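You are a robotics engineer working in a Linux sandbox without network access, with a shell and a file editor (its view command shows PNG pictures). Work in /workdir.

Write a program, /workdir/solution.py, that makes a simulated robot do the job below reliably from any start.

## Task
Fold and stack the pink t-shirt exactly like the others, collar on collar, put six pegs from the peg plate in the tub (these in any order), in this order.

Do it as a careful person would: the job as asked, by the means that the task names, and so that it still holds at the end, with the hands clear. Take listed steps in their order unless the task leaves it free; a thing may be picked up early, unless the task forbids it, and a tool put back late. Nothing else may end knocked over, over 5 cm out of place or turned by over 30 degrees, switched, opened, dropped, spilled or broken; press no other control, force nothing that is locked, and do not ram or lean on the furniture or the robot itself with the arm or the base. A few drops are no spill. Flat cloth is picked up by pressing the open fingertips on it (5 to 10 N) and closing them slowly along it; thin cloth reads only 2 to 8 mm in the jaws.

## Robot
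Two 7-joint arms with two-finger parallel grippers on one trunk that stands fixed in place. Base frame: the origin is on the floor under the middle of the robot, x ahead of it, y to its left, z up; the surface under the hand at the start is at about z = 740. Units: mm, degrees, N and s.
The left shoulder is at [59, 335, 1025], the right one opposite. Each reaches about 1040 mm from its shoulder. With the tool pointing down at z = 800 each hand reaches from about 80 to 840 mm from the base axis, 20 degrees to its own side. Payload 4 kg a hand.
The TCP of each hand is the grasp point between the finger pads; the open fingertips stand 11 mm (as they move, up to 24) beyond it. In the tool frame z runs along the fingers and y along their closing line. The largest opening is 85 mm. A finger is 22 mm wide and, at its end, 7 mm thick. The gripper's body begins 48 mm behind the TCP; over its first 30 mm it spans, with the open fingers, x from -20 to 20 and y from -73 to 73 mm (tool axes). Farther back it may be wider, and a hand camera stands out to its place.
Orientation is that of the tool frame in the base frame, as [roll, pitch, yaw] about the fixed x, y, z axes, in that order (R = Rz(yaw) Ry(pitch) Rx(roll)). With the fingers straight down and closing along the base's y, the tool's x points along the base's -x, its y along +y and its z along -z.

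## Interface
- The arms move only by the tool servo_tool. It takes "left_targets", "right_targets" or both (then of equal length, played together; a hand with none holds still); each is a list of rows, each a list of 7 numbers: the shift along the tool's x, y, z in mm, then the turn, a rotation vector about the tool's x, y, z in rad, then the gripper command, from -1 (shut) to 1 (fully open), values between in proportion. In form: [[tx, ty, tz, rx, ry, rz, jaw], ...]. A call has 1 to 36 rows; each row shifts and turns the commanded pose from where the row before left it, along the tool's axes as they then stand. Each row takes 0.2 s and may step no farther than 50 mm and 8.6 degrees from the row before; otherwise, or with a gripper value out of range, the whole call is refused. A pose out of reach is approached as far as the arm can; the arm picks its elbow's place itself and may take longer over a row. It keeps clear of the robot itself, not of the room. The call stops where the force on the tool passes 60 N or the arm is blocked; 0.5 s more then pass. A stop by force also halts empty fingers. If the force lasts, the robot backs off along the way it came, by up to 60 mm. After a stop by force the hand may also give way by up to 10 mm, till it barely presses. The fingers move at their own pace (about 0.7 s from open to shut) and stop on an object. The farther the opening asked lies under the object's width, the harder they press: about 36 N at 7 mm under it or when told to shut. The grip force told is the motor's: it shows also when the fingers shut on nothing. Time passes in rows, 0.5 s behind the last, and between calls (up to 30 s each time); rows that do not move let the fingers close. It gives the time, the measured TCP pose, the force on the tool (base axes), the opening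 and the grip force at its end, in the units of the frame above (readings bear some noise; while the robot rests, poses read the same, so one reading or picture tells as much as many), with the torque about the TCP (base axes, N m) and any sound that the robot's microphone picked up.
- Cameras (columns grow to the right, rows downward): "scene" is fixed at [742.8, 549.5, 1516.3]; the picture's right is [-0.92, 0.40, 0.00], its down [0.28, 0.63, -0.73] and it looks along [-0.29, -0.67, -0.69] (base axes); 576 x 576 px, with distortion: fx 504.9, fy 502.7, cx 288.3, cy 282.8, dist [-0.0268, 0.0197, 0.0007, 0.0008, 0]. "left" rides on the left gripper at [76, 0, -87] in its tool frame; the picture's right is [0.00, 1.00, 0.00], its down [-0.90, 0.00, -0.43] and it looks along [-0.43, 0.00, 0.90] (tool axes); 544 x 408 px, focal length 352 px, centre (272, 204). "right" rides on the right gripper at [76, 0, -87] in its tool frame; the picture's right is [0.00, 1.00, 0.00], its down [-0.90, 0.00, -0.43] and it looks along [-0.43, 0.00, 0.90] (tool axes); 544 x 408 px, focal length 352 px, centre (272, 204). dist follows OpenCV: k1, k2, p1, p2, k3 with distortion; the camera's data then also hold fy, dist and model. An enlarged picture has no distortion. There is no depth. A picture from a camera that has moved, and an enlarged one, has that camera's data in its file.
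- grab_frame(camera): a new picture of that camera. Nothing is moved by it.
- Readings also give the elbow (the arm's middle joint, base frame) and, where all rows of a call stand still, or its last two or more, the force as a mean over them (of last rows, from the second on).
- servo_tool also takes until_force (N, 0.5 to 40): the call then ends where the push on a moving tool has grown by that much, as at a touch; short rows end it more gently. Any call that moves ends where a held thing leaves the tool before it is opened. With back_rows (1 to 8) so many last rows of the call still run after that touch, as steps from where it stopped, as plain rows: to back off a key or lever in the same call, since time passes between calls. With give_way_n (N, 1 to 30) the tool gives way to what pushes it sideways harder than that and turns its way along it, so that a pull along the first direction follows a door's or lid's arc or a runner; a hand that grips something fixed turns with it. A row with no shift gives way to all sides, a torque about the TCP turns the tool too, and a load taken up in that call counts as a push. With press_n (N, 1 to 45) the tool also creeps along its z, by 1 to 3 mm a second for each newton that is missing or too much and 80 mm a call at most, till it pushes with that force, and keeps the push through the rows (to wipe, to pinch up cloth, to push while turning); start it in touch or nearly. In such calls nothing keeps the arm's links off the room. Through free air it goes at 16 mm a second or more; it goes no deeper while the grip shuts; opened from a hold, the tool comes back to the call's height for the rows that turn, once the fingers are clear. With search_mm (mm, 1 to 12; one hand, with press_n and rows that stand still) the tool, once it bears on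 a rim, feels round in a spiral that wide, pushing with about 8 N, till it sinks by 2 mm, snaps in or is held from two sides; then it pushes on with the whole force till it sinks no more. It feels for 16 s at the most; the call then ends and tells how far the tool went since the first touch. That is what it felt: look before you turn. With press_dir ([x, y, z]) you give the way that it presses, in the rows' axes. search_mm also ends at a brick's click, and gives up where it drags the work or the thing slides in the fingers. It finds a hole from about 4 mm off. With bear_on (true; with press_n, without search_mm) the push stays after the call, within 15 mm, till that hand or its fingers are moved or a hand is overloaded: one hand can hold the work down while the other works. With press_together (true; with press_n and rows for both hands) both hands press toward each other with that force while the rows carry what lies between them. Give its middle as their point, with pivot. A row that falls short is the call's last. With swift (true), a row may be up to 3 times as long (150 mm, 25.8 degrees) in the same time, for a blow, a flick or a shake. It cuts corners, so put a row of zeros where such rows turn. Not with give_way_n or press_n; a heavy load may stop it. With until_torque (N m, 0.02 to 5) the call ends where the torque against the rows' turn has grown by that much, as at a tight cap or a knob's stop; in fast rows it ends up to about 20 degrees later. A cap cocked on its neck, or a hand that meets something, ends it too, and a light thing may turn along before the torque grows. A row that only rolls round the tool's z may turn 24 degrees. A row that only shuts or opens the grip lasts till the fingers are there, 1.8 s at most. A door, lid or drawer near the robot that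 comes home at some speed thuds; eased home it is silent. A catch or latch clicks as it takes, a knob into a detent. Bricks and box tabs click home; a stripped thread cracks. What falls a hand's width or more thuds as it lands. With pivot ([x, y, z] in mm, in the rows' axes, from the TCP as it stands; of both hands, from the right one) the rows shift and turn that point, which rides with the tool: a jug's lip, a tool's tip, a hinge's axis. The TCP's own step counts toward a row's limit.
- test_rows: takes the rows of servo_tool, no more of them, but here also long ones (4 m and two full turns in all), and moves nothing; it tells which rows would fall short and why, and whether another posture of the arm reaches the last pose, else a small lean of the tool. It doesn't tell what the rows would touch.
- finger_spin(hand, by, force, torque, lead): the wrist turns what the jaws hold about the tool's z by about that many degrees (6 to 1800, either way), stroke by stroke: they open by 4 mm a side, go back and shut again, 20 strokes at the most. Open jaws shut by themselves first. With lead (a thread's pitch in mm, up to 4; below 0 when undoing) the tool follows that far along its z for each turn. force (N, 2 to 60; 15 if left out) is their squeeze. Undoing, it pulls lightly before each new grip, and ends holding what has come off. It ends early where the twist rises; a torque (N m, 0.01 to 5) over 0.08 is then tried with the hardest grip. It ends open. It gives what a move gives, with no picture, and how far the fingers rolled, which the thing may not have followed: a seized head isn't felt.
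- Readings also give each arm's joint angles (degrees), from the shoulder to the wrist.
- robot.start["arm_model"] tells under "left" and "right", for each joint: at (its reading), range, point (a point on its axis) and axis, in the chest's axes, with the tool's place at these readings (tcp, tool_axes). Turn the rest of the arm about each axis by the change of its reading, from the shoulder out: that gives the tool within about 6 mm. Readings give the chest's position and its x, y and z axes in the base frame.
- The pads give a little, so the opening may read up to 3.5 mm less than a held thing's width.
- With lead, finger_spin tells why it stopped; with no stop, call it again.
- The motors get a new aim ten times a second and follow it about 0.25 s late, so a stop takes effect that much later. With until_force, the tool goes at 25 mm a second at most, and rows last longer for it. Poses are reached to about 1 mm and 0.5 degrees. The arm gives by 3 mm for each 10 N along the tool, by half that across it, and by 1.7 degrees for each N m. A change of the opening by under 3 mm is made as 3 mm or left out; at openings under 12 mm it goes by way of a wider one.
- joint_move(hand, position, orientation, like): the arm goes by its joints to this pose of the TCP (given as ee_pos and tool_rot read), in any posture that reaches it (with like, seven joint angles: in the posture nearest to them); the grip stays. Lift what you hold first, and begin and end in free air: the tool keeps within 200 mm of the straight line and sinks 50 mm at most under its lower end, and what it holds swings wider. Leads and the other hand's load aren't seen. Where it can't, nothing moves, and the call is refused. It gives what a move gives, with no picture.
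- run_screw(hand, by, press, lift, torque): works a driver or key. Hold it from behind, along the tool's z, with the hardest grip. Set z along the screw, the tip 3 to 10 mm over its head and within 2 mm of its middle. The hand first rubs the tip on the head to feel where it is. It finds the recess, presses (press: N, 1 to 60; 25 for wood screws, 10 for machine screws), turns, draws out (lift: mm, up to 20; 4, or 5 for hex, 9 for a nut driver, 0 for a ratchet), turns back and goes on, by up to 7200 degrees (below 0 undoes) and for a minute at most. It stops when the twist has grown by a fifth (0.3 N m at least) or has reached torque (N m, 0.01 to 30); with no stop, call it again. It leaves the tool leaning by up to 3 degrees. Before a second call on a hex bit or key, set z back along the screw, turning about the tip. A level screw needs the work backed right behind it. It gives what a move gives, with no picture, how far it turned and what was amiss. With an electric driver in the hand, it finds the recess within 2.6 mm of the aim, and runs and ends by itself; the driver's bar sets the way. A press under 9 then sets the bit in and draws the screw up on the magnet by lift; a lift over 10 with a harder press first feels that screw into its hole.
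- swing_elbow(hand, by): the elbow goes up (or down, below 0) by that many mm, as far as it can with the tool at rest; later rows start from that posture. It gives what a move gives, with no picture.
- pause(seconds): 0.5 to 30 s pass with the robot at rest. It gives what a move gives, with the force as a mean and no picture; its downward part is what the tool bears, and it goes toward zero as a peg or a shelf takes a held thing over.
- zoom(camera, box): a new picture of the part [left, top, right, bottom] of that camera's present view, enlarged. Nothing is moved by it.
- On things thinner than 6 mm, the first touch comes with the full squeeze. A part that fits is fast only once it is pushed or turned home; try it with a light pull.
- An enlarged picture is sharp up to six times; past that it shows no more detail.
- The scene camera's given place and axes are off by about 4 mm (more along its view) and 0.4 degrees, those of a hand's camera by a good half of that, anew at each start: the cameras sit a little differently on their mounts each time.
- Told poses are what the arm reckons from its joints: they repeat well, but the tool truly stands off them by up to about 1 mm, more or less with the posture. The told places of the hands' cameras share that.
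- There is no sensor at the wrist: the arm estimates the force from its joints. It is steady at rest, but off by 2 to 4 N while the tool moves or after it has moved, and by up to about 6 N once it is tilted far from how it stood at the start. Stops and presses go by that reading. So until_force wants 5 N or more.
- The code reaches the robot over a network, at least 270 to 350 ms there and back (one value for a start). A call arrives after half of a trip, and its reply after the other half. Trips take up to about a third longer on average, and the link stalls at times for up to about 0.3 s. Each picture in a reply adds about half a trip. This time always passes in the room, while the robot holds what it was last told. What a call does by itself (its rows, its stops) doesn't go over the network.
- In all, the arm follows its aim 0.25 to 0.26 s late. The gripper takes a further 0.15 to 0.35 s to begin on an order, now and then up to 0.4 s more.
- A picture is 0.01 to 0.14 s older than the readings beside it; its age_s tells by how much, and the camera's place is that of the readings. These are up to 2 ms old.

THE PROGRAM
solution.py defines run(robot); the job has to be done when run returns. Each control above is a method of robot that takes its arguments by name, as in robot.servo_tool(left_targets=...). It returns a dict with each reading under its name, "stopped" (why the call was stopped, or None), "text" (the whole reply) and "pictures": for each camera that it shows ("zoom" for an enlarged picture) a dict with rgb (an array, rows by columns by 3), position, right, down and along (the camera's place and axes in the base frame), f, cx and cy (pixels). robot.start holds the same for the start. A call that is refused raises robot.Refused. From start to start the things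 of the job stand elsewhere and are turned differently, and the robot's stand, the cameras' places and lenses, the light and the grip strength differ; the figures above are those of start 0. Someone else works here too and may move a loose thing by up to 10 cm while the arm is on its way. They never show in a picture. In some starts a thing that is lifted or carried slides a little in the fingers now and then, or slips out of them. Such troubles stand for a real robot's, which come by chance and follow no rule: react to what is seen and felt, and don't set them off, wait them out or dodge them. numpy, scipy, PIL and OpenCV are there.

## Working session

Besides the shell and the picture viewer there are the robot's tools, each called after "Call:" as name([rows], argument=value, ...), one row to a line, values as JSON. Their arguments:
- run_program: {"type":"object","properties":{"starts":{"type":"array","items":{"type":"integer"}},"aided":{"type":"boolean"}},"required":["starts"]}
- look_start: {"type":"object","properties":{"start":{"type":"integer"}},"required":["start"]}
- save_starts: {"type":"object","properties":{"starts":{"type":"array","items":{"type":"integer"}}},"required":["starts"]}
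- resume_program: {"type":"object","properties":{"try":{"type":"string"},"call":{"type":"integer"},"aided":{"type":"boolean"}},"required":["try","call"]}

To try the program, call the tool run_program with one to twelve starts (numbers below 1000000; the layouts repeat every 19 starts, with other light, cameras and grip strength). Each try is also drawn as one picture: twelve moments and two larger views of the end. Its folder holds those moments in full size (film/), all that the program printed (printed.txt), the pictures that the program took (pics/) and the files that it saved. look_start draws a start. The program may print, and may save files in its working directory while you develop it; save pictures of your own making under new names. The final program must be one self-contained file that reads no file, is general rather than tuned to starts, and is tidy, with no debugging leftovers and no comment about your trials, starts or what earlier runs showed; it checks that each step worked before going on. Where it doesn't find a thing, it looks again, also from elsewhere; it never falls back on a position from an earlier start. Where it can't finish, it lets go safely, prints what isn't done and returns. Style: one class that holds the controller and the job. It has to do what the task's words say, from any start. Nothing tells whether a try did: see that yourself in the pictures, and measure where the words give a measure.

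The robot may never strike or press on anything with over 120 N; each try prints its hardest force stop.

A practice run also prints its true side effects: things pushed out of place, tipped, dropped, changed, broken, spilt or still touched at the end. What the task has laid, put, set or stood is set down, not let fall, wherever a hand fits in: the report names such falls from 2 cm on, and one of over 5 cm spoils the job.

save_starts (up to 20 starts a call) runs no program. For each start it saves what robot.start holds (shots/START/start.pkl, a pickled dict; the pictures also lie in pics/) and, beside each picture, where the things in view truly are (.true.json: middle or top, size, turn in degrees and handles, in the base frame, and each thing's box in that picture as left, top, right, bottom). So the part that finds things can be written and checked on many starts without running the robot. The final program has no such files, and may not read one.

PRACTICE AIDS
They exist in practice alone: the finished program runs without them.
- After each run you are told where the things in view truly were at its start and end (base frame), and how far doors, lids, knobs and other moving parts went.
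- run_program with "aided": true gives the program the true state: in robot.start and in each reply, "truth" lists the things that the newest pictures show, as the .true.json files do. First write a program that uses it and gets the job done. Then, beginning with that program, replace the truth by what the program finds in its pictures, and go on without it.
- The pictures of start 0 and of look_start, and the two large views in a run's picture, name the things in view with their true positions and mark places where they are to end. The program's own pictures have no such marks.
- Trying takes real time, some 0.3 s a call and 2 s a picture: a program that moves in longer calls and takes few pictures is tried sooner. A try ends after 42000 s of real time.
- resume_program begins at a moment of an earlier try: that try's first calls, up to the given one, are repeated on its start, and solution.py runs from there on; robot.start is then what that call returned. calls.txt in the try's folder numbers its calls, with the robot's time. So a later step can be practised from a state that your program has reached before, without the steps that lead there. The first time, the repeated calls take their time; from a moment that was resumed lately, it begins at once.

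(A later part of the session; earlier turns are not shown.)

Call:
run_program(starts=[305,307,309,310,311,313,315,316,321,322,329,334])

```text
start 305: the program ran to its end; ended at 412 s after 181 calls; force stops 0; side effects: none; picture: runs/028_start305/film.png
truly, at the start (base frame, mm): pink t-shirt middle [765.0, -65.0, 772.0], its own corners (two of the hem, then the upper outer ends) [[844.0, -64.0, 741.0], [771.0, -69.0, 741.0], [719.0, 36.0, 741.0], [816.0, -144.0, 741.0]], the middle of its top edge [682.0, -39.0, 745.0], 21% lying open; peg middle [393.0, -45.0, 752.0], turned -165.0 degrees; tub top [590.0, -16.0, 744.0], turned -11.0 degrees; peg middle [389.0, -6.0, 752.0], turned 18.0 degrees; peg middle [412.0, -79.0, 752.0], turned 21.0 degrees; peg middle [365.0, 66.0, 752.0], turned 16.0 degrees; peg middle [345.0, 99.0, 752.0], turned -162.0 degrees; peg middle [369.0, 27.0, 752.0], turned -158.0 degrees; grooved post middle [550.0, 315.0, 829.0], turned -90.0 degrees; grooved post middle [550.0, 365.0, 829.0], turned -90.0 degrees; corner knob middle [470.0, 310.0, 752.0], turned -90.0 degrees; grooved post middle [550.0, 415.0, 829.0], turned -90.0 degrees; corner knob middle [470.0, 365.0, 752.0], turned -90.0 degrees; tub middle [590.0, -16.0, 778.0], turned -11.0 degrees; peg plate middle [379.0, 10.0, 745.0], turned 18.0 degrees; top frame middle [350.0, 320.0, 745.0], turned -90.0 degrees
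truly, at the end (base frame, mm): pink t-shirt middle [508.0, -335.0, 754.0], its own corners (two of the hem, then the upper outer ends) [[510.0, -343.0, 762.0], [530.0, -326.0, 769.0], [550.0, -391.0, 753.0], [557.0, -276.0, 756.0]], the middle of its top edge [653.0, -336.0, 742.0], 29% lying open; peg middle [595.0, -28.0, 752.0], turned -6.0 degrees; tub top [597.0, -19.0, 744.0], turned -11.0 degrees; peg middle [600.0, -1.0, 753.0], turned 174.0 degrees; peg middle [611.0, -26.0, 768.0], turned 59.0 degrees; peg middle [595.0, -19.0, 769.0], turned -121.0 degrees; peg middle [600.0, -32.0, 784.0], turned -7.0 degrees; peg middle [600.0, -10.0, 785.0], turned 174.0 degrees; grooved post middle [550.0, 415.0, 829.0], turned -90.0 degrees; grooved post middle [550.0, 365.0, 829.0], turned -90.0 degrees; grooved post middle [550.0, 315.0, 829.0], turned -90.0 degrees; corner knob middle [470.0, 420.0, 752.0], turned -90.0 degrees; peg plate middle [379.0, 10.0, 745.0], turned 18.0 degrees; corner knob middle [470.0, 365.0, 752.0], turned -90.0 degrees
Not done: folding and stacking the pink shirt (a place was out of reach)

start 307: the program ran to its end; ended at 521 s after 202 calls; force stops 0; side effects: none; picture: runs/028_start307/film.png
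truly, at the start (base frame, mm): pink t-shirt middle [829.0, 50.0, 772.0], its own corners (two of the hem, then the upper outer ends) [[908.0, 52.0, 741.0], [835.0, 46.0, 741.0], [782.0, 150.0, 741.0], [881.0, -29.0, 741.0]], the middle of its top edge [746.0, 75.0, 745.0], 20% lying open; peg middle [448.0, -13.0, 752.0], turned 7.0 degrees; tub top [640.0, 90.0, 744.0], turned 3.0 degrees; peg middle [452.0, -88.0, 752.0], turned 3.0 degrees; peg middle [434.0, 101.0, 752.0], turned -174.0 degrees; peg middle [438.0, 25.0, 752.0], turned -177.0 degrees; peg middle [442.0, -51.0, 752.0], turned -179.0 degrees; peg middle [444.0, 63.0, 752.0], turned 0.0 degrees; grooved post middle [600.0, 365.0, 829.0], turned -90.0 degrees; grooved post middle [600.0, 415.0, 829.0], turned -90.0 degrees; tub middle [640.0, 90.0, 778.0], turned 3.0 degrees; corner knob middle [520.0, 360.0, 752.0], turned -90.0 degrees; top frame middle [400.0, 370.0, 745.0], turned -90.0 degrees; grooved post middle [600.0, 465.0, 829.0], turned -90.0 degrees; corner knob middle [520.0, 415.0, 752.0], turned -90.0 degrees; peg plate middle [443.0, 6.0, 745.0], turned -177.0 degrees
truly, at the end (base frame, mm): pink t-shirt middle [460.0, -646.0, 802.0], its own corners (two of the hem, then the upper outer ends) [[547.0, -626.0, 787.0], [523.0, -689.0, 788.0], [495.0, -601.0, 805.0], [478.0, -708.0, 803.0]], the middle of its top edge [584.0, -674.0, 787.0], 26% lying open; peg middle [635.0, 84.0, 752.0], turned -57.0 degrees; tub top [644.0, 91.0, 744.0], turned 2.0 degrees; peg middle [650.0, 96.0, 752.0], turned 123.0 degrees; peg middle [650.0, 83.0, 768.0], turned 12.0 degrees; peg middle [641.0, 104.0, 768.0], turned -169.0 degrees; peg middle [634.0, 85.0, 784.0], turned -55.0 degrees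; peg middle [654.0, 98.0, 784.0], turned 117.0 degrees; folded blue t-shirt middle [488.0, -647.0, 775.0], turned -101.0 degrees; peg plate middle [445.0, -1.0, 745.0], turned -177.0 degrees; folded yellow t-shirt middle [497.0, -649.0, 754.0], turned -103.0 degrees; clothes tray middle [493.0, -644.0, 746.0], turned -102.0 degrees

start 309: the program ran to its end; ended at 508 s after 206 calls; force stops 0; side effects: none; picture: runs/028_start309/film.png
truly, at the start (base frame, mm): pink t-shirt middle [833.0, 338.0, 772.0], its own corners (two of the hem, then the upper outer ends) [[913.0, 337.0, 741.0], [840.0, 334.0, 741.0], [791.0, 440.0, 741.0], [883.0, 257.0, 741.0]], the middle of its top edge [751.0, 367.0, 745.0], 20% lying open; peg middle [414.0, 311.0, 752.0], turned -168.0 degrees; peg middle [378.0, 459.0, 752.0], turned -163.0 degrees; peg middle [413.0, 350.0, 752.0], turned 18.0 degrees; peg middle [395.0, 424.0, 752.0], turned 11.0 degrees; peg middle [431.0, 276.0, 752.0], turned 14.0 degrees; peg middle [396.0, 385.0, 752.0], turned -166.0 degrees; peg plate middle [405.0, 367.0, 745.0], turned -166.0 degrees
truly, at the end (base frame, mm): pink t-shirt middle [477.0, -381.0, 802.0], its own corners (two of the hem, then the upper outer ends) [[559.0, -371.0, 789.0], [525.0, -427.0, 795.0], [531.0, -355.0, 810.0], [489.0, -433.0, 810.0]], the middle of its top edge [596.0, -436.0, 787.0], 28% lying open; peg middle [641.0, 395.0, 752.0], turned -29.0 degrees; tub top [640.0, 403.0, 744.0], turned -13.0 degrees; peg middle [647.0, 420.0, 753.0], turned 161.0 degrees; peg middle [650.0, 392.0, 768.0], turned 35.0 degrees; peg middle [637.0, 403.0, 769.0], turned -145.0 degrees; peg middle [636.0, 388.0, 784.0], turned -26.0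 degrees; peg middle [645.0, 411.0, 785.0], turned 152.0 degrees; folded blue t-shirt middle [492.0, -389.0, 775.0], turned -112.0 degrees; peg plate middle [405.0, 367.0, 745.0], turned -166.0 degrees; folded yellow t-shirt middle [501.0, -385.0, 754.0], turned -115.0 degrees; clothes tray middle [499.0, -387.0, 746.0], turned -114.0 degrees

start 310: the program ran to its end; ended at 600 s after 252 calls; force stops 0; side effects: none; picture: runs/028_start310/film.png
truly, at the start (base frame, mm): pink t-shirt middle [934.0, -156.0, 772.0], its own corners (two of the hem, then the upper outer ends) [[1012.0, -140.0, 741.0], [941.0, -158.0, 741.0], [872.0, -64.0, 741.0], [999.0, -224.0, 741.0]], the middle of its top edge [848.0, -145.0, 745.0], 21% lying open; peg middle [468.0, -137.0, 752.0], turned -1.0 degrees; tub top [741.0, -193.0, 744.0], turned -13.0 degrees; peg middle [461.0, -213.0, 752.0], turned -5.0 degrees; peg middle [456.0, -174.0, 752.0], turned 173.0 degrees; peg middle [475.0, -62.0, 752.0], turned -8.0 degrees; peg middle [470.0, -23.0, 752.0], turned 178.0 degrees; peg middle [463.0, -99.0, 752.0], turned 175.0 degrees; peg plate middle [465.0, -118.0, 745.0], turned 175.0 degrees; top frame middle [500.0, 170.0, 745.0], turned -90.0 degrees; corner knob middle [620.0, 160.0, 752.0], turned -90.0 degrees; tub middle [741.0, -193.0, 778.0], turned -13.0 degrees; grooved post middle [700.0, 165.0, 829.0], turned -90.0 degrees; corner knob middle [620.0, 215.0, 752.0], turned -90.0 degrees; grooved post middle [700.0, 215.0, 829.0], turned -90.0 degrees; corner knob middle [620.0, 270.0, 752.0], turned -90.0 degrees
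truly, at the end (base frame, mm): pink t-shirt middle [572.0, -803.0, 799.0], its own corners (two of the hem, then the upper outer ends) [[664.0, -753.0, 790.0], [595.0, -872.0, 800.0], [636.0, -793.0, 798.0], [604.0, -842.0, 801.0]], the middle of its top edge [692.0, -846.0, 787.0], 31% lying open; tub top [746.0, -191.0, 744.0], turned -13.0 degrees; peg middle [744.0, -183.0, 752.0], turned 157.0 degrees; peg middle [756.0, -194.0, 768.0], turned 48.0 degrees; peg middle [735.0, -181.0, 768.0], turned -133.0 degrees; peg middle [740.0, -205.0, 784.0], turned -20.0 degrees; peg middle [747.0, -177.0, 784.0], turned 152.0 degrees; peg plate middle [465.0, -118.0, 745.0], turned 175.0 degrees

start 311: the program ran to its end; ended at 522 s after 205 calls; force stops 0; side effects: none; picture: runs/028_start311/film.png
truly, at the start (base frame, mm): pink t-shirt middle [768.0, 307.0, 772.0], its own corners (two of the hem, then the upper outer ends) [[847.0, 315.0, 741.0], [775.0, 304.0, 741.0], [715.0, 404.0, 741.0], [826.0, 232.0, 741.0]], the middle of its top edge [684.0, 326.0, 745.0], 21% lying open; peg middle [321.0, 401.0, 752.0], turned -174.0 degrees; peg middle [349.0, 213.0, 752.0], turned 9.0 degrees; peg middle [333.0, 364.0, 752.0], turned 4.0 degrees; peg middle [341.0, 289.0, 752.0], turned 6.0 degrees; peg middle [329.0, 326.0, 752.0], turned -170.0 degrees; peg middle [337.0, 250.0, 752.0], turned -177.0 degrees; grooved post middle [550.0, 615.0, 829.0], turned -90.0 degrees; grooved post middle [550.0, 665.0, 829.0], turned -90.0 degrees; corner knob middle [470.0, 610.0, 752.0], turned -90.0 degrees; peg plate middle [335.0, 307.0, 745.0], turned 6.0 degrees; top frame middle [350.0, 620.0, 745.0], turned -90.0 degrees; grooved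 post middle [550.0, 715.0, 829.0], turned -90.0 degrees; corner knob middle [470.0, 665.0, 752.0], turned -90.0 degrees; tub middle [601.0, 249.0, 778.0], turned -1.0 degrees; corner knob middle [470.0, 720.0, 752.0], turned -90.0 degrees
truly, at the end (base frame, mm): pink t-shirt middle [386.0, -391.0, 801.0], its own corners (two of the hem, then the upper outer ends) [[469.0, -358.0, 792.0], [439.0, -452.0, 797.0], [421.0, -353.0, 804.0], [417.0, -434.0, 808.0]], the middle of its top edge [500.0, -426.0, 787.0], 28% lying open; peg middle [606.0, 228.0, 768.0], turned 25.0 degrees; peg middle [600.0, 246.0, 769.0], turned -155.0 degrees; peg middle [587.0, 225.0, 786.0], turned -38.0 degrees; peg middle [604.0, 250.0, 785.0], turned 135.0 degrees; folded blue t-shirt middle [404.0, -400.0, 775.0], turned -101.0 degrees; peg plate middle [335.0, 307.0, 745.0], turned 6.0 degrees; folded yellow t-shirt middle [414.0, -402.0, 754.0], turned -104.0 degrees; clothes tray middle [410.0, -396.0, 746.0], turned -103.0 degrees

start 313: the program ran to its end; ended at 579 s after 228 calls; force stops 0; side effects: none; picture: runs/028_start313/film.png
truly, at the start (base frame, mm): pink t-shirt middle [794.0, 76.0, 772.0], its own corners (two of the hem, then the upper outer ends) [[873.0, 68.0, 741.0], [800.0, 71.0, 741.0], [759.0, 180.0, 741.0], [837.0, -9.0, 741.0]], the middle of its top edge [714.0, 110.0, 745.0], 21% lying open; peg middle [371.0, 106.0, 752.0], turned -12.0 degrees; tub top [591.0, 47.0, 744.0], turned 4.0 degrees; peg middle [345.0, -6.0, 752.0], turned 169.0 degrees; peg middle [347.0, -44.0, 752.0], turned -9.0 degrees; peg middle [359.0, 31.0, 752.0], turned -5.0 degrees; peg middle [369.0, 144.0, 752.0], turned 174.0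 degrees; peg middle [357.0, 69.0, 752.0], turned 171.0 degrees; grooved post middle [550.0, 415.0, 829.0], turned -90.0 degrees; grooved post middle [550.0, 465.0, 829.0], turned -90.0 degrees; corner knob middle [470.0, 410.0, 752.0], turned -90.0 degrees; tub middle [591.0, 47.0, 778.0], turned 4.0 degrees; grooved post middle [550.0, 515.0, 829.0], turned -90.0 degrees; corner knob middle [470.0, 465.0, 752.0], turned -90.0 degrees; top frame middle [350.0, 420.0, 745.0], turned -90.0 degrees; leaflet middle [819.0, -290.0, 873.0], turned -90.0 degrees
truly, at the end (base frame, mm): pink t-shirt middle [357.0, -670.0, 804.0], its own corners (two of the hem, then the upper outer ends) [[426.0, -631.0, 787.0], [405.0, -688.0, 793.0], [423.0, -646.0, 808.0], [405.0, -714.0, 792.0]], the middle of its top edge [490.0, -672.0, 787.0], 27% lying open; peg middle [587.0, 44.0, 752.0], turned -61.0 degrees; tub top [592.0, 48.0, 744.0], turned 3.0 degrees; peg middle [608.0, 57.0, 752.0], turned 130.0 degrees; peg middle [596.0, 38.0, 768.0], turned 9.0 degrees; peg middle [592.0, 64.0, 768.0], turned -171.0 degrees; peg middle [583.0, 42.0, 784.0], turned -59.0 degrees; peg middle [604.0, 52.0, 784.0], turned 112.0 degrees; peg plate middle [358.0, 43.0, 745.0], turned 171.0 degrees; folded blue t-shirt middle [376.0, -666.0, 775.0], turned -89.0 degrees

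start 315: the program ran to its end; ended at 588 s after 249 calls; force stops 0; side effects: none; picture: runs/028_start315/film.png
truly, at the start (base frame, mm): pink t-shirt middle [843.0, -286.0, 772.0], its own corners (two of the hem, then the upper outer ends) [[919.0, -264.0, 741.0], [851.0, -288.0, 741.0], [772.0, -202.0, 741.0], [915.0, -349.0, 741.0]], the middle of its top edge [757.0, -284.0, 745.0], 20% lying open; peg middle [405.0, -319.0, 752.0], turned 13.0 degrees; peg middle [391.0, -244.0, 752.0], turned 10.0 degrees; peg middle [362.0, -133.0, 752.0], turned -170.0 degrees; peg middle [376.0, -208.0, 752.0], turned -166.0 degrees; peg middle [390.0, -283.0, 752.0], turned -173.0 degrees; peg middle [377.0, -169.0, 752.0], turned 8.0 degrees; top frame middle [400.0, 70.0, 745.0], turned -90.0 degrees; grooved post middle [600.0, 65.0, 829.0], turned -90.0 degrees; corner knob middle [520.0, 60.0, 752.0], turned -90.0 degrees; grooved post middle [600.0, 115.0, 829.0], turned -90.0 degrees; corner knob middle [520.0, 115.0, 752.0], turned -90.0 degrees; grooved post middle [600.0, 165.0, 829.0], turned -90.0 degrees; tub middle [636.0, -279.0, 778.0], turned -5.0 degrees; corner knob middle [520.0, 170.0, 752.0], turned -90.0 degrees; peg plate middle [384.0, -226.0, 745.0], turned 10.0 degrees
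truly, at the end (base frame, mm): pink t-shirt middle [459.0, -901.0, 799.0], its own corners (two of the hem, then the upper outer ends) [[500.0, -818.0, 787.0], [509.0, -934.0, 792.0], [495.0, -844.0, 796.0], [524.0, -915.0, 788.0]], the middle of its top edge [575.0, -839.0, 786.0], 30% lying open; peg middle [632.0, -269.0, 768.0], turned -141.0 degrees; peg middle [636.0, -286.0, 784.0], turned -28.0 degrees; peg middle [643.0, -266.0, 784.0], turned 148.0 degrees; grooved post middle [600.0, 165.0, 829.0], turned -90.0 degrees; grooved post middle [600.0, 115.0, 829.0], turned -90.0 degrees; peg plate middle [384.0, -226.0, 745.0], turned 10.0 degrees; corner knob middle [520.0, 170.0, 752.0], turned -90.0 degrees; grooved post middle [600.0, 65.0, 829.0], turned -90.0 degrees; corner knob middle [520.0, 115.0, 752.0], turned -90.0 degrees

start 316: the program ran to its end; ended at 542 s after 205 calls; force stops 0; side effects: none; picture: runs/028_start316/film.png
truly, at the start (base frame, mm): pink t-shirt middle [801.0, 7.0, 772.0], its own corners (two of the hem, then the upper outer ends) [[880.0, 4.0, 741.0], [807.0, 3.0, 741.0], [762.0, 111.0, 741.0], [848.0, -75.0, 741.0]], the middle of its top edge [720.0, 39.0, 745.0], 21% lying open; peg middle [438.0, -24.0, 752.0], turned -169.0 degrees; tub top [593.0, -9.0, 744.0], turned 0.0 degrees; peg middle [421.0, 89.0, 752.0], turned 10.0 degrees; peg middle [404.0, 125.0, 752.0], turned -164.0 degrees; peg middle [438.0, 15.0, 752.0], turned 17.0 degrees; peg middle [455.0, -59.0, 752.0], turned 13.0 degrees; peg middle [421.0, 51.0, 752.0], turned -167.0 degrees; grooved post middle [550.0, 315.0, 829.0], turned -90.0 degrees; peg plate middle [430.0, 33.0, 745.0], turned -167.0 degrees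; grooved post middle [550.0, 365.0, 829.0], turned -90.0 degrees; corner knob middle [470.0, 310.0, 752.0], turned -90.0 degrees; tub middle [593.0, -9.0, 778.0], turned 0.0 degrees; top frame middle [350.0, 320.0, 745.0], turned -90.0 degrees; grooved post middle [550.0, 415.0, 829.0], turned -90.0 degrees; corner knob middle [470.0, 365.0, 752.0], turned -90.0 degrees
truly, at the end (base frame, mm): pink t-shirt middle [428.0, -645.0, 801.0], its own corners (two of the hem, then the upper outer ends) [[507.0, -643.0, 794.0], [458.0, -711.0, 801.0], [488.0, -631.0, 807.0], [462.0, -709.0, 803.0]], the middle of its top edge [550.0, -702.0, 783.0], 29% lying open; peg middle [599.0, -24.0, 752.0], turned -5.0 degrees; tub top [597.0, -14.0, 744.0], turned -3.0 degrees; peg middle [595.0, -3.0, 752.0], turned 175.0 degrees; peg middle [610.0, -20.0, 768.0], turned 65.0 degrees; peg middle [587.0, -15.0, 768.0], turned -113.0 degrees; peg middle [599.0, -28.0, 784.0], turned -5.0 degrees; peg middle [596.0, -3.0, 784.0], turned 175.0 degrees; grooved post middle [550.0, 415.0, 829.0], turned -90.0 degrees; grooved post middle [550.0, 365.0, 829.0], turned -90.0 degrees; grooved post middle [550.0, 315.0, 829.0], turned -90.0 degrees; peg plate middle [430.0, 33.0, 745.0], turned -167.0 degrees; corner knob middle [470.0, 420.0, 752.0], turned -90.0 degrees; corner knob middle [470.0, 365.0, 752.0], turned -90.0 degrees

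start 321: the program ran to its end; ended at 514 s after 204 calls; force stops 0; side effects: none; picture: runs/028_start321/film.png
truly, at the start (base frame, mm): pink t-shirt middle [892.0, 7.0, 772.0], its own corners (two of the hem, then the upper outer ends) [[967.0, 33.0, 741.0], [899.0, 5.0, 741.0], [816.0, 87.0, 741.0], [966.0, -52.0, 741.0]], the middle of its top edge [805.0, 5.0, 745.0], 21% lying open; peg middle [496.0, -32.0, 752.0], turned 130.0 degrees; tub top [703.0, 63.0, 744.0], turned -1.0 degrees; peg middle [470.0, -61.0, 752.0], turned -54.0 degrees; peg middle [408.0, -105.0, 752.0], turned -51.0 degrees; peg middle [558.0, 12.0, 752.0], turned 126.0 degrees; peg middle [531.0, -16.0, 752.0], turned -56.0 degrees; peg middle [434.0, -77.0, 752.0], turned 123.0 degrees; peg plate middle [483.0, -47.0, 745.0], turned -54.0 degrees; top frame middle [450.0, 320.0, 745.0], turned -90.0 degrees; grooved post middle [650.0, 315.0, 829.0], turned -90.0 degrees; corner knob middle [570.0, 310.0, 752.0], turned -90.0 degrees; corner knob middle [570.0, 365.0, 752.0], turned -90.0 degrees; grooved post middle [650.0, 415.0, 829.0], turned -90.0 degrees; tub middle [703.0, 63.0, 778.0], turned -1.0 degrees; corner knob middle [570.0, 420.0, 752.0], turned -90.0 degrees
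truly, at the end (base frame, mm): pink t-shirt middle [528.0, -718.0, 802.0], its own corners (two of the hem, then the upper outer ends) [[588.0, -652.0, 789.0], [604.0, -729.0, 799.0], [538.0, -656.0, 806.0], [575.0, -752.0, 812.0]], the middle of its top edge [640.0, -663.0, 787.0], 28% lying open; peg middle [691.0, 50.0, 752.0], turned -58.0 degrees; tub top [700.0, 57.0, 744.0], turned -1.0 degrees; peg middle [708.0, 68.0, 753.0], turned 127.0 degrees; peg middle [703.0, 40.0, 768.0], turned 12.0 degrees; peg middle [701.0, 58.0, 769.0], turned -170.0 degrees; peg middle [689.0, 46.0, 784.0], turned -56.0 degrees; peg middle [707.0, 63.0, 785.0], turned 121.0 degrees; peg plate middle [483.0, -47.0, 745.0], turned -54.0 degrees; folded blue t-shirt middle [550.0, -712.0, 775.0], turned -65.0 degrees; folded yellow t-shirt middle [557.0, -706.0, 754.0], turned -67.0 degrees

start 322: the program ran to its end; ended at 622 s after 228 calls; force stops 0; side effects: none; picture: runs/028_start322/film.png
truly, at the start (base frame, mm): pink t-shirt middle [844.0, 43.0, 772.0], its own corners (two of the hem, then the upper outer ends) [[921.0, 62.0, 741.0], [851.0, 40.0, 741.0], [777.0, 130.0, 741.0], [912.0, -23.0, 741.0]], the middle of its top edge [757.0, 49.0, 745.0], 21% lying open; peg middle [385.0, -14.0, 752.0], turned 129.0 degrees; tub top [643.0, -17.0, 744.0], turned 8.0 degrees; peg middle [476.0, 54.0, 752.0], turned -52.0 degrees; peg middle [419.0, 4.0, 752.0], turned -45.0 degrees; peg middle [361.0, -45.0, 752.0], turned -49.0 degrees; peg middle [500.0, 85.0, 752.0], turned 134.0 degrees; peg middle [442.0, 35.0, 752.0], turned 131.0 degrees; grooved post middle [600.0, 365.0, 829.0], turned -90.0 degrees; grooved post middle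 [600.0, 415.0, 829.0], turned -90.0 degrees; corner knob middle [520.0, 360.0, 752.0], turned -90.0 degrees; grooved post middle [600.0, 465.0, 829.0], turned -90.0 degrees; top frame middle [400.0, 370.0, 745.0], turned -90.0 degrees; corner knob middle [520.0, 415.0, 752.0], turned -90.0 degrees; corner knob middle [520.0, 470.0, 752.0], turned -90.0 degrees; peg plate middle [430.0, 20.0, 745.0], turned 131.0 degrees
truly, at the end (base frame, mm): pink t-shirt middle [440.0, -654.0, 802.0], its own corners (two of the hem, then the upper outer ends) [[497.0, -602.0, 792.0], [476.0, -663.0, 799.0], [494.0, -596.0, 802.0], [497.0, -685.0, 787.0]], the middle of its top edge [565.0, -626.0, 771.0], 27% lying open; peg middle [638.0, -31.0, 752.0], turned 176.0 degrees; tub top [640.0, -25.0, 744.0], turned 8.0 degrees; peg middle [645.0, -10.0, 753.0], turned -16.0 degrees; peg middle [649.0, -36.0, 769.0], turned 75.0 degrees; peg middle [619.0, -18.0, 768.0], turned 74.0 degrees; peg middle [637.0, -51.0, 782.0], turned 165.0 degrees; peg middle [638.0, -22.0, 787.0], turned -3.0 degrees; grooved post middle [600.0, 465.0, 829.0], turned -90.0 degrees; grooved post middle [600.0, 415.0, 829.0], turned -90.0 degrees; grooved post middle [600.0, 365.0, 829.0], turned -90.0 degrees; corner knob middle [520.0, 470.0, 752.0], turned -90.0 degrees; peg plate middle [430.0, 20.0, 745.0], turned 131.0 degrees; corner knob middle [520.0, 415.0, 752.0], turned -90.0 degrees; top frame middle [400.0, 370.0, 745.0], turned -90.0 degrees; corner knob middle [520.0, 360.0, 752.0], turned -90.0 degrees

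start 329: the program ran to its end; ended at 601 s after 256 calls; force stops 0; side effects: none; picture: runs/028_start329/film.png
truly, at the start (base frame, mm): pink t-shirt middle [934.0, -155.0, 772.0], its own corners (two of the hem, then the upper outer ends) [[1012.0, -140.0, 741.0], [941.0, -158.0, 741.0], [872.0, -64.0, 741.0], [999.0, -224.0, 741.0]], the middle of its top edge [848.0, -144.0, 745.0], 21% lying open; peg middle [468.0, -137.0, 752.0], turned -1.0 degrees; peg middle [461.0, -213.0, 752.0], turned -5.0 degrees; peg middle [456.0, -174.0, 752.0], turned 173.0 degrees; peg middle [475.0, -61.0, 752.0], turned -8.0 degrees; peg middle [470.0, -23.0, 752.0], turned 178.0 degrees; peg middle [463.0, -98.0, 752.0], turned 175.0 degrees; top frame middle [500.0, 170.0, 745.0], turned -90.0 degrees; grooved post middle [700.0, 165.0, 829.0], turned -90.0 degrees; grooved post middle [700.0, 215.0, 829.0], turned -90.0 degrees; corner knob middle [620.0, 160.0, 752.0], turned -90.0 degrees; corner knob middle [620.0, 215.0, 752.0], turned -90.0 degrees; peg plate middle [465.0, -118.0, 745.0], turned 175.0 degrees; grooved post middle [700.0, 265.0, 829.0], turned -90.0 degrees; corner knob middle [620.0, 270.0, 752.0], turned -90.0 degrees
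truly, at the end (base frame, mm): pink t-shirt middle [567.0, -797.0, 800.0], its own corners (two of the hem, then the upper outer ends) [[647.0, -793.0, 790.0], [616.0, -855.0, 791.0], [617.0, -777.0, 810.0], [571.0, -854.0, 807.0]], the middle of its top edge [679.0, -834.0, 789.0], 28% lying open; peg middle [735.0, -188.0, 768.0], turned -127.0 degrees; peg middle [740.0, -210.0, 784.0], turned -21.0 degrees; peg middle [749.0, -185.0, 784.0], turned 155.0 degrees; peg plate middle [466.0, -124.0, 745.0], turned 175.0 degrees; grooved post middle [700.0, 265.0, 829.0], turned -90.0 degrees

start 334: the program ran to its end; ended at 593 s after 252 calls; force stops 0; side effects: none; picture: runs/028_start334/film.png
truly, at the start (base frame, mm): pink t-shirt middle [843.0, -287.0, 772.0], its own corners (two of the hem, then the upper outer ends) [[919.0, -264.0, 741.0], [851.0, -289.0, 741.0], [772.0, -202.0, 741.0], [914.0, -349.0, 741.0]], the middle of its top edge [756.0, -284.0, 745.0], 20% lying open; peg middle [405.0, -319.0, 752.0], turned 13.0 degrees; tub top [635.0, -279.0, 744.0], turned -5.0 degrees; peg middle [391.0, -244.0, 752.0], turned 10.0 degrees; peg middle [362.0, -134.0, 752.0], turned -170.0 degrees; peg middle [376.0, -208.0, 752.0], turned -166.0 degrees; peg middle [390.0, -283.0, 752.0], turned -173.0 degrees; peg middle [377.0, -169.0, 752.0], turned 8.0 degrees; top frame middle [400.0, 70.0, 745.0], turned -90.0 degrees; grooved post middle [600.0, 65.0, 829.0], turned -90.0 degrees; corner knob middle [520.0, 60.0, 752.0], turned -90.0 degrees; grooved post middle [600.0, 115.0, 829.0], turned -90.0 degrees; corner knob middle [520.0, 115.0, 752.0], turned -90.0 degrees; grooved post middle [600.0, 165.0, 829.0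], turned -90.0 degrees; corner knob middle [520.0, 170.0, 752.0], turned -90.0 degrees; peg plate middle [383.0, -226.0, 745.0], turned 10.0 degrees
truly, at the end (base frame, mm): pink t-shirt middle [460.0, -906.0, 800.0], its own corners (two of the hem, then the upper outer ends) [[481.0, -855.0, 796.0], [529.0, -899.0, 787.0], [480.0, -854.0, 805.0], [537.0, -922.0, 795.0]], the middle of its top edge [577.0, -855.0, 767.0], 29% lying open; peg middle [635.0, -287.0, 752.0], turned -29.0 degrees; peg middle [644.0, -264.0, 753.0], turned 149.0 degrees; peg middle [629.0, -277.0, 769.0], turned -140.0 degrees; peg middle [632.0, -292.0, 785.0], turned -23.0 degrees; peg middle [642.0, -271.0, 786.0], turned 150.0 degrees; grooved post middle [600.0, 165.0, 829.0], turned -90.0 degrees; grooved post middle [600.0, 115.0, 829.0], turned -90.0 degrees; peg plate middle [383.0, -226.0, 745.0], turned 10.0 degrees; corner knob middle [520.0, 170.0, 752.0], turned -90.0 degrees; grooved post middle [600.0, 65.0, 829.0], turned -90.0 degrees; corner knob middle [520.0, 115.0, 752.0], turned -90.0 degrees
```

```bash
cd /workdir && ROWS=1 N=300 PER=4 python3 tmp/fin.py 028; for r in runs/028_start*; do echo ${r:14} R$(grep -c RELEASE $r/log.txt) fits $(grep -c "^> fit" $r/log.txt) $(grep "^> packet" $r/log.txt | tail -1 | cut -d']' -f2) $(grep "^> fit" $r/log.txt | tail -1| cut -c6-) pinches $(grep -c "^> touch" $r/log.txt) draw $(grep -c "^> draw" $r/log.txt); done; grep -n -B14 -m1 RELEASE runs/028_start305/log.txt | cut -c1-260
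```

```text
307 [[-7 15] [0.40 -8]] fill 0.88
309 [[-2 4] [-6 6]] fill 0.89
310 [[11 2] [10 9]] fill 0.86
311 [[7 9] [-3 -6]] fill 0.89
313 [[-6 14] [-5 3]] fill 0.88
315 [[9 2] [0.98 16]] fill 0.89
316 [[5 2] [-5 12]] fill 0.89
321 [[1.04 9] [-4 0.51]] fill 0.87
322 [[5 -0.08] [-18 10]] fill 0.88
329 [[2 7] [0.36 -7]] fill 0.89
334 [[0.49 -4] [0.09 10]] fill 0.87
305 R1 fits 1 [-11 -8 -2] 4 4 2 pinches 7 draw 0
307 R0 fits 1 [184 220 [-0.46 7 -0.48] 4 4 7 pinches 8 draw 0
309 R0 fits 1 [181 224 [-22 -8 -2] 4 5 5 pinches 8 draw 0
310 R0 fits 1 [186 231 [-9 -7 -3] 4 3 4 pinches 8 draw 0
311 R0 fits 1 [185 221 [-4 -5 -2] 3 3 2 pinches 8 draw 0
313 R0 fits 2 [176 225 [-24 5 -0.22] 8 4 2 pinches 10 draw 0
315 R0 fits 1 [185 224 [-14 -5 0.18] 5 4 5 pinches 8 draw 0
316 R0 fits 1 [185 230 [-11 0.92 -1.10] 6 4 3 pinches 8 draw 0
321 R0 fits 1 [191 223 [-8 -0.34 -2] 4 3 6 pinches 8 draw 0
322 R0 fits 2 [174 232 [-26 -11 -4] 5 5 2 pinches 10 draw 0
329 R0 fits 1 [187 220 [-17 6 0.80] 5 4 3 pinches 8 draw 0
334 R0 fits 1 [184 229 [-16 -12 -4] 6 4 2 pinches 8 draw 0
113- 87 2456 t239.7 se fold_in_h.pinch_end.pinch |l 250 -263 847 F -1 1 -1 o40.0 J 54 -36 30 2 |r 245 -380 848 F 1 2 1 o39.7 J 2 83 131 -151 
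114- 88 2481 t243.0 se fold_in_h.pinch_end.pinch |l 250 -263 784 F 0 1 0 o40.0 J 54 -33 32 0 |r 245 -380 786 F -1 1 0 o39.7 J -4 73 120 -143 
115- 89 2567 t246.4 se fold_in_h.pinch_end.pinch |l 261 -266 768 F 2 2 9 o5.1 J 54 -32 33 0 |r 256 -382 769 F 1 0 21 o6.1 J -4 70 116 -143 
116-> half left 49 417 80 0
117-> half right -52 417 80 0
118- 90 2697 t251.4 se fold_in_h            |l 478 -278 890 F -2 -1 0 o4.5 J 60 2 8 30 |r 444 -394 891 F 0 2 -2 o3.5 J 12 79 110 -175  right hand o:row 10 (row 10: the arm would meet the other arm; short by 28.0 mm and 2.0 degrees)
119- 91 2715 t252.4 se fold_in_h            |l 491 -278 885 F -1 0 -2 o4.5 J 60 3 9 30 |r 451 -394 890 F -1 2 -1 o3.5 J 12 79 109 -175  right hand o:row 1 (row 1: the arm would meet the other arm; short by 22.0 mm and 2.0 degrees)
120- 92 2732 t253.4 se fold_in_h            |l 497 -279 882 F -2 -1 -1 o4.5 J 60 3 9 31 |r 454 -394 889 F 0 2 -1 o3.5 J 12 79 108 -176  right hand o:row 1 (row 1: the arm would meet the other arm; short by 21.0 mm and 2.0 degrees)
121- 93 2755 t254.7 se fold_in_h            |l 500 -279 881 F -2 -2 1 o4.5 J 59 3 9 31 |r 455 -395 889 F 0 3 -1 o3.5 J 12 79 108 -176  right hand o:row 1 (row 1: the arm would meet the other arm; short by 21.0 mm and 2.0 degrees)
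122- 94 2774 t255.7 se fold_in_h            |l 501 -279 880 F -3 -1 1 o4.5 J 60 3 10 31 |r 457 -394 889 F 1 2 -1 o3.5 J 12 79 108 -176  right hand o:row 1 (row 1: the arm would meet the other arm; short by 21.0 mm and 2.0 degrees)
123- 95 2791 t256.7 se fold_in_h            |l 502 -279 879 F -3 -2 0 o4.5 J 60 3 10 31 |r 458 -394 887 F 1 2 -1 o3.5 J 12 80 107 -176  right hand o:row 1 (row 1: the arm would meet the other arm; short by 20.0 mm and 2.0 degrees)
124- 96 2811 t257.7 se fold_in_h            |l 502 -280 879 F -3 -2 0 o4.5 J 59 3 10 31 |r 458 -394 887 F 1 2 -1 o3.5 J 12 80 107 -176  right hand o:row 1 (row 1: the arm would meet the other arm; short by 21.0 mm and 2.0 degrees)
125- 97 2833 t258.7 se fold_in_h            |l 503 -279 880 F -3 -2 1 o4.5 J 59 3 9 31 |r 458 -394 887 F 1 2 -1 o3.5 J 12 80 107 -176  right hand o:row 1 (row 1: the arm would meet the other arm; short by 21.0 mm and 2.0 degrees)
126- 98 2858 t259.8 se fold_in_h            |l 503 -279 880 F -3 -2 1 o4.5 J 59 3 9 31 |r 458 -394 887 F 1 2 -1 o3.5 J 12 80 107 -176  right hand o:row 1 (row 1: the arm would meet the other arm; short by 21.0 mm and 2.0 degrees)
127:RELEASE 3, in move
```

View /workdir/tmp/v.png

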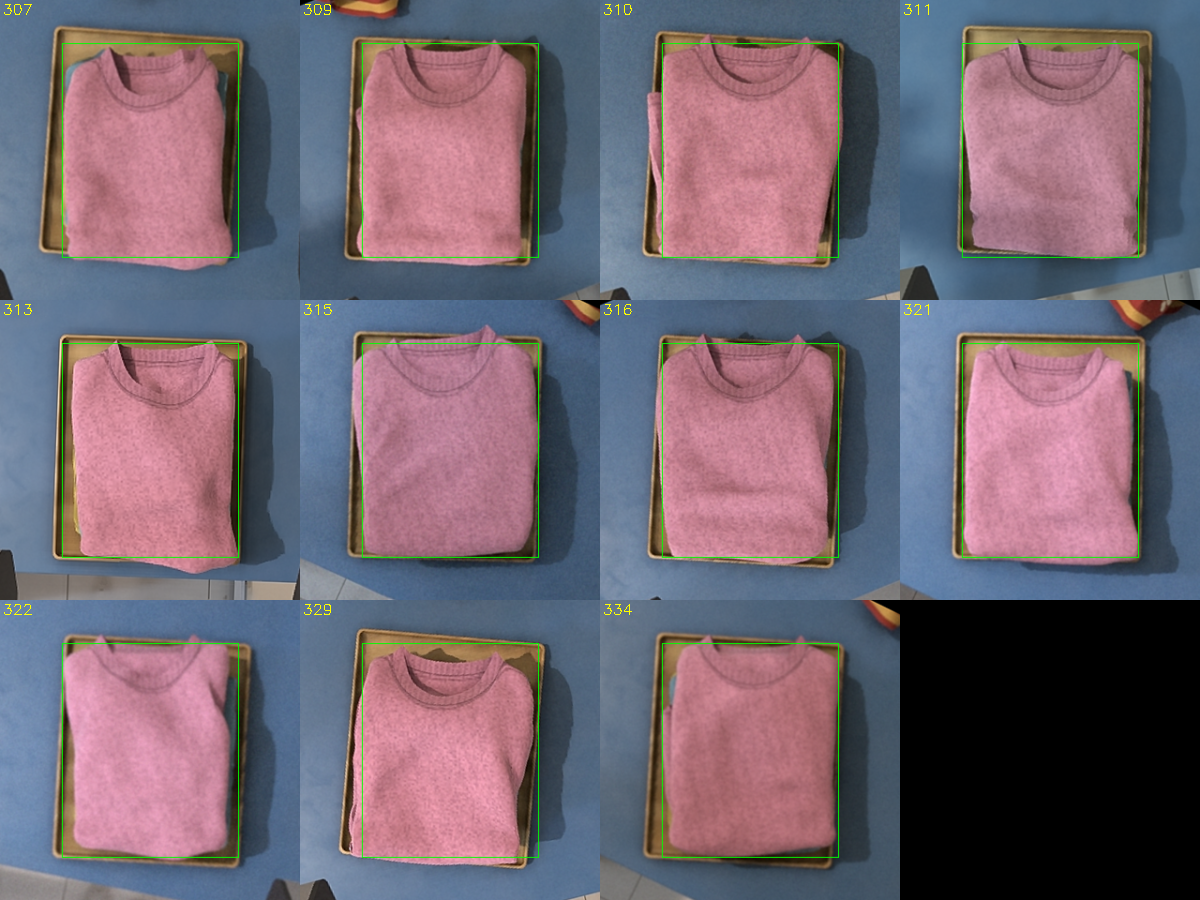

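```bash
cd /workdir && sed -n '98,116p' runs/028_start305/log.txt | cut -c1-200; echo; for r in runs/02[058]_start*; do echo -n "${r:5} "; grep -B1 -m1 "fold_in_h.pinch" $r/log.txt | head -1 | cut -c9- | tr '\n' ' '; grep "fold_in_h.pinch" $r/log.txt | sed -n 3p | sed 's/.*|r//; s/F.*J/J/' | tr '\n' ' '; grep "fold_in_h  " $r/log.txt | tail -1 | sed 's/.*|r//; s/F.*J/J/' | cut -c1-40; done
```

```text
 77 2237 t214.6 se fold_slee.pinch      |r 526 -548 848 F 0 0 0 o40.3 J 10 66 128 -111 
 78 2248 t217.9 se fold_slee.pinch      |r 526 -548 784 F -1 2 -1 o40.3 J 8 62 123 -108 
 79 2301 t221.2 se fold_slee.pinch      |r 527 -530 767 F -2 1 10 o3.5 J 10 60 121 -108 
> sleeve tip [-232 134] held -195 140 line 89
 80 2383 t224.8 se fold_slee.carry_ove  |r 559 -286 783 F 0 1 -3 o3.2 J 61 85 138 -166 
 81 2423 t226.8 se fold_slee.carry_ove.let_go |r 560 -265 848 F 0 0 -2 o28.5 J 62 92 139 -163 
 82 2426 t228.2 se fold_slee.carry_ove.track.see_shirt.alone |l 432 260 1153 F -1 0 -1 o85.1 J 7 -7 4 -14 |r 560 -265 920 F -1 -1 -2 o28.5 J 62 95 143 -160 
 83 2433 t231.2 se fold_slee.carry_ove.track.see_shirt.alone |l 432 260 1153 F -1 0 0 o85.1 J 7 -7 4 -14 |r 408 -333 1307 F 0 0 -2 o84.8 J 88 139 144 -145 
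> REFUSED joint_move it found no way there; nothing moved
 84 2437 t232.5 se fold_slee.carry_ove.track.see_shirt.alone.straighte.swing |r 408 -333 1307 F 0 0 -2 o84.8 J 88 139 144 -145 
 85 PIC p13_fold_sleeve 
> track [-0.72 0.18 -0.07]
> edges [89 88 85 82 75]
> touch {l[-93 -0.37 -8] r[-93 1.47 32]} 31
 86 2452 t238.1 se fold_in_h.pinch_end.pinch |l 255 -248 939 F 0 0 1 o40.0 J 52 -37 26 3 |r 245 -380 934 F -1 1 0 o39.7 J 12 98 143 -162  left hand ou:row 17 (row 17: the arm would meet the other arm;
 87 2456 t239.7 se fold_in_h.pinch_end.pinch |l 250 -263 847 F -1 1 -1 o40.0 J 54 -36 30 2 |r 245 -380 848 F 1 2 1 o39.7 J 2 83 131 -151 
 88 2481 t243.0 se fold_in_h.pinch_end.pinch |l 250 -263 784 F 0 1 0 o40.0 J 54 -33 32 0 |r 245 -380 786 F -1 1 0 o39.7 J -4 73 120 -143 
 89 2567 t246.4 se fold_in_h.pinch_end.pinch |l 261 -266 768 F 2 2 9 o5.1 J 54 -32 33 0 |r 256 -382 769 F 1 0 21 o6.1 J -4 70 116 -143 
> half left 49 417 80 0

020_start228 {l[-90 -0.00 -0.00] r[-90 0.06 16]} 19  344 -360 769 J 12 48 -67 1   685 -379 785 J 10 42 -85 -14 
020_start229 {l[-92 -0.57 -16] r[-92 0.86 24]} 30  278 -392 769 J -12 41 -62 17   623 -409 784 J -3 34 -84 -3 
020_start230 {l[-91 -0.12 -8] r[-91 0.50 32]} 31  269 -385 769 J -17 42 -59 20   619 -393 782 J -6 34 -85 -1 
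020_start232 {l[-83 0.97 -8] r[107 -16 52]} 47  238 -178 766 J 114 122 56 72   573 -134 779 J 132 104 50 82 
020_start233 {l[90 0.00 0.00] r[-90 0.04 8]} 32  317 -77 770 J 56 24 -59 -72   659 -93 786 J 38 24 -52 -68 
020_start234 {l[-74 10 -35] r[-74 0.00 -0.00]} 22  423 -595 767 J -17 29 -34 -8   739 -489 789 J -10 19 -50 -19 
020_start235 {l[-85 2 -24] r[-85 0.00 -0.00]} 27  269 -157 768 J 46 9 -26 -98   607 -119 786 J 37 18 -20 -94 
020_start238 {l[90 0.02 8] r[-70 -5 15]} 55  230 45 769 J 41 -21 1 -128   571 97 786 J 33 -9 14 -120 
020_start239 {l[-76 12 -46] r[-76 0.00 -0.00]} 26  332 -678 768 J -45 10 -14 -11   665 -585 786 J -32 -2 -31 -20 
020_start243 {l[-91 -0.34 -24] r[-91 -0.00 -0.00]} 26  392 -268 768 J 16 7 -12 -89   730 -264 787 J 13 10 -12 -89 
020_start253 {l[-82 4 -30] r[-82 0.00 -0.00]} 21  429 -570 770 J -11 33 -38 -14   759 -519 786 J -7 26 -53 -28 
020_start258 {l[-89 1.07 -42] r[-79 0.00 -0.00]} 45  346 -644 769 J -42 9 -13 -19   663 -586 786 J -32 -3 -30 -24 
025_start266 {l[-90 -0.19 -24] r[-90 0.06 8]} 26  317 -391 768 J -11 16 -53 -14   637 -385 786 J -6 9 -66 -18 
025_start268 {l[-94 -0.55 -8] r[86 4 54]} 42  257 -348 766 J 74 107 51 81   578 -373 777 J 102 96 53 86 
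025_start272 {l[-80 5 -30] r[-80 0.00 -0.00]} 21  391 -556 768 J -12 33 -41 -7   705 -485 786 J -6 23 -58 -17 
025_start276 {l[93 -0.37 8] r[-77 -4 16]} 49  243 42 770 J 40 -20 5 -138   568 107 786 J 34 -8 17 -131 
025_start277 {l[-73 14 -46] r[-73 0.00 -0.00]} 26  350 -681 768 J -44 10 -13 -11   649 -577 787 J -34 -3 -32 -16 
025_start281 {l[-92 -1.09 -30] r[-92 -0.00 -0.00]} 29  358 -250 768 J 26 15 -28 -78   690 -256 786 J 20 18 -28 -78 
025_start289 {l[-83 0.96 -8] r[107 -16 52]} 66  240 -169 767 J 117 124 54 74   532 -139 779 J 129 108 50 81 
025_start291 {l[-81 6 -36] r[-81 0.00 -0.00]} 24  440 -587 770 J -12 34 -38 -13   712 -535 787 J -11 23 -56 -17 
025_start293 {l[-84 3 -30] r[-84 0.00 -0.00]} 27  330 -286 767 J 16 9 -27 -66   650 -241 786 J 15 9 -29 -66 
025_start296 {l[-76 12 -47] r[-76 0.00 -0.00]} 27  346 -680 768 J -44 11 -13 -13   671 -594 786 J -32 -1 -31 -21 
025_start297 {l[-89 0.00 -0.00] r[-89 -0.69 32]} 26  260 -362 769 J -10 50 -63 28   580 -364 783 J 1 42 -90 6 
025_start302 {l[-84 3 -30] r[-84 0.00 -0.00]} 25  385 -388 768 J 0 15 -26 -47   712 -351 787 J 2 11 -36 -49 
028_start305 {l[-93 -0.37 -8] r[-93 1.47 32]} 31  245 -380 786 J -4 73 120 -143   458 -394 887 J 12 80 107 -176  right ha
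028_start307 {l[-90 -0.21 -30] r[-90 -0.00 -0.00]} 26  335 -347 768 J 7 14 -38 -47   665 -342 786 J 7 13 -43 -50 
028_start309 {l[88 0.00 0.00] r[-92 0.27 8]} 32  311 -50 768 J 44 2 -27 -109   626 -64 786 J 36 13 -18 -103 
028_start310 {l[-80 5 -30] r[-80 0.00 -0.00]} 21  428 -557 767 J -9 35 -41 -11   738 -492 786 J -5 27 -57 -22 
028_start311 {l[88 0.00 0.00] r[-92 0.28 8]} 32  279 -108 768 J 38 -1 -47 -85   609 -125 786 J 29 10 -36 -80 
028_start313 {l[-90 -0.02 -8] r[-90 0.08 32]} 37  263 -356 769 J -12 46 -64 26   580 -364 783 J -1 39 -90 6 
028_start315 {l[-74 13 -46] r[-74 0.00 -0.00]} 26  345 -680 768 J -44 11 -14 -11   649 -578 786 J -33 -3 -32 -16 
028_start316 {l[-91 -0.20 -8] r[-91 0.79 32]} 30  257 -367 769 J -12 51 -64 30   575 -379 782 J 0 42 -90 7 
028_start321 {l[-86 2 -30] r[-86 0.00 -0.00]} 25  382 -406 767 J -2 16 -28 -45   701 -370 786 J 1 10 -36 -50 
028_start322 {l[-86 1.23 -16] r[-86 -2 24]} 29  303 -402 770 J -15 33 -54 8   629 -376 784 J -6 24 -77 -4 
028_start329 {l[-82 4 -30] r[-82 0.00 -0.00]} 21  420 -562 767 J -11 32 -39 -13   730 -506 786 J -7 25 -55 -23 
028_start334 {l[-78 8 -35] r[-78 0.00 -0.00]} 21  318 -648 768 J -45 9 -12 -15   636 -575 786 J -35 -6 -29 -21 
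```

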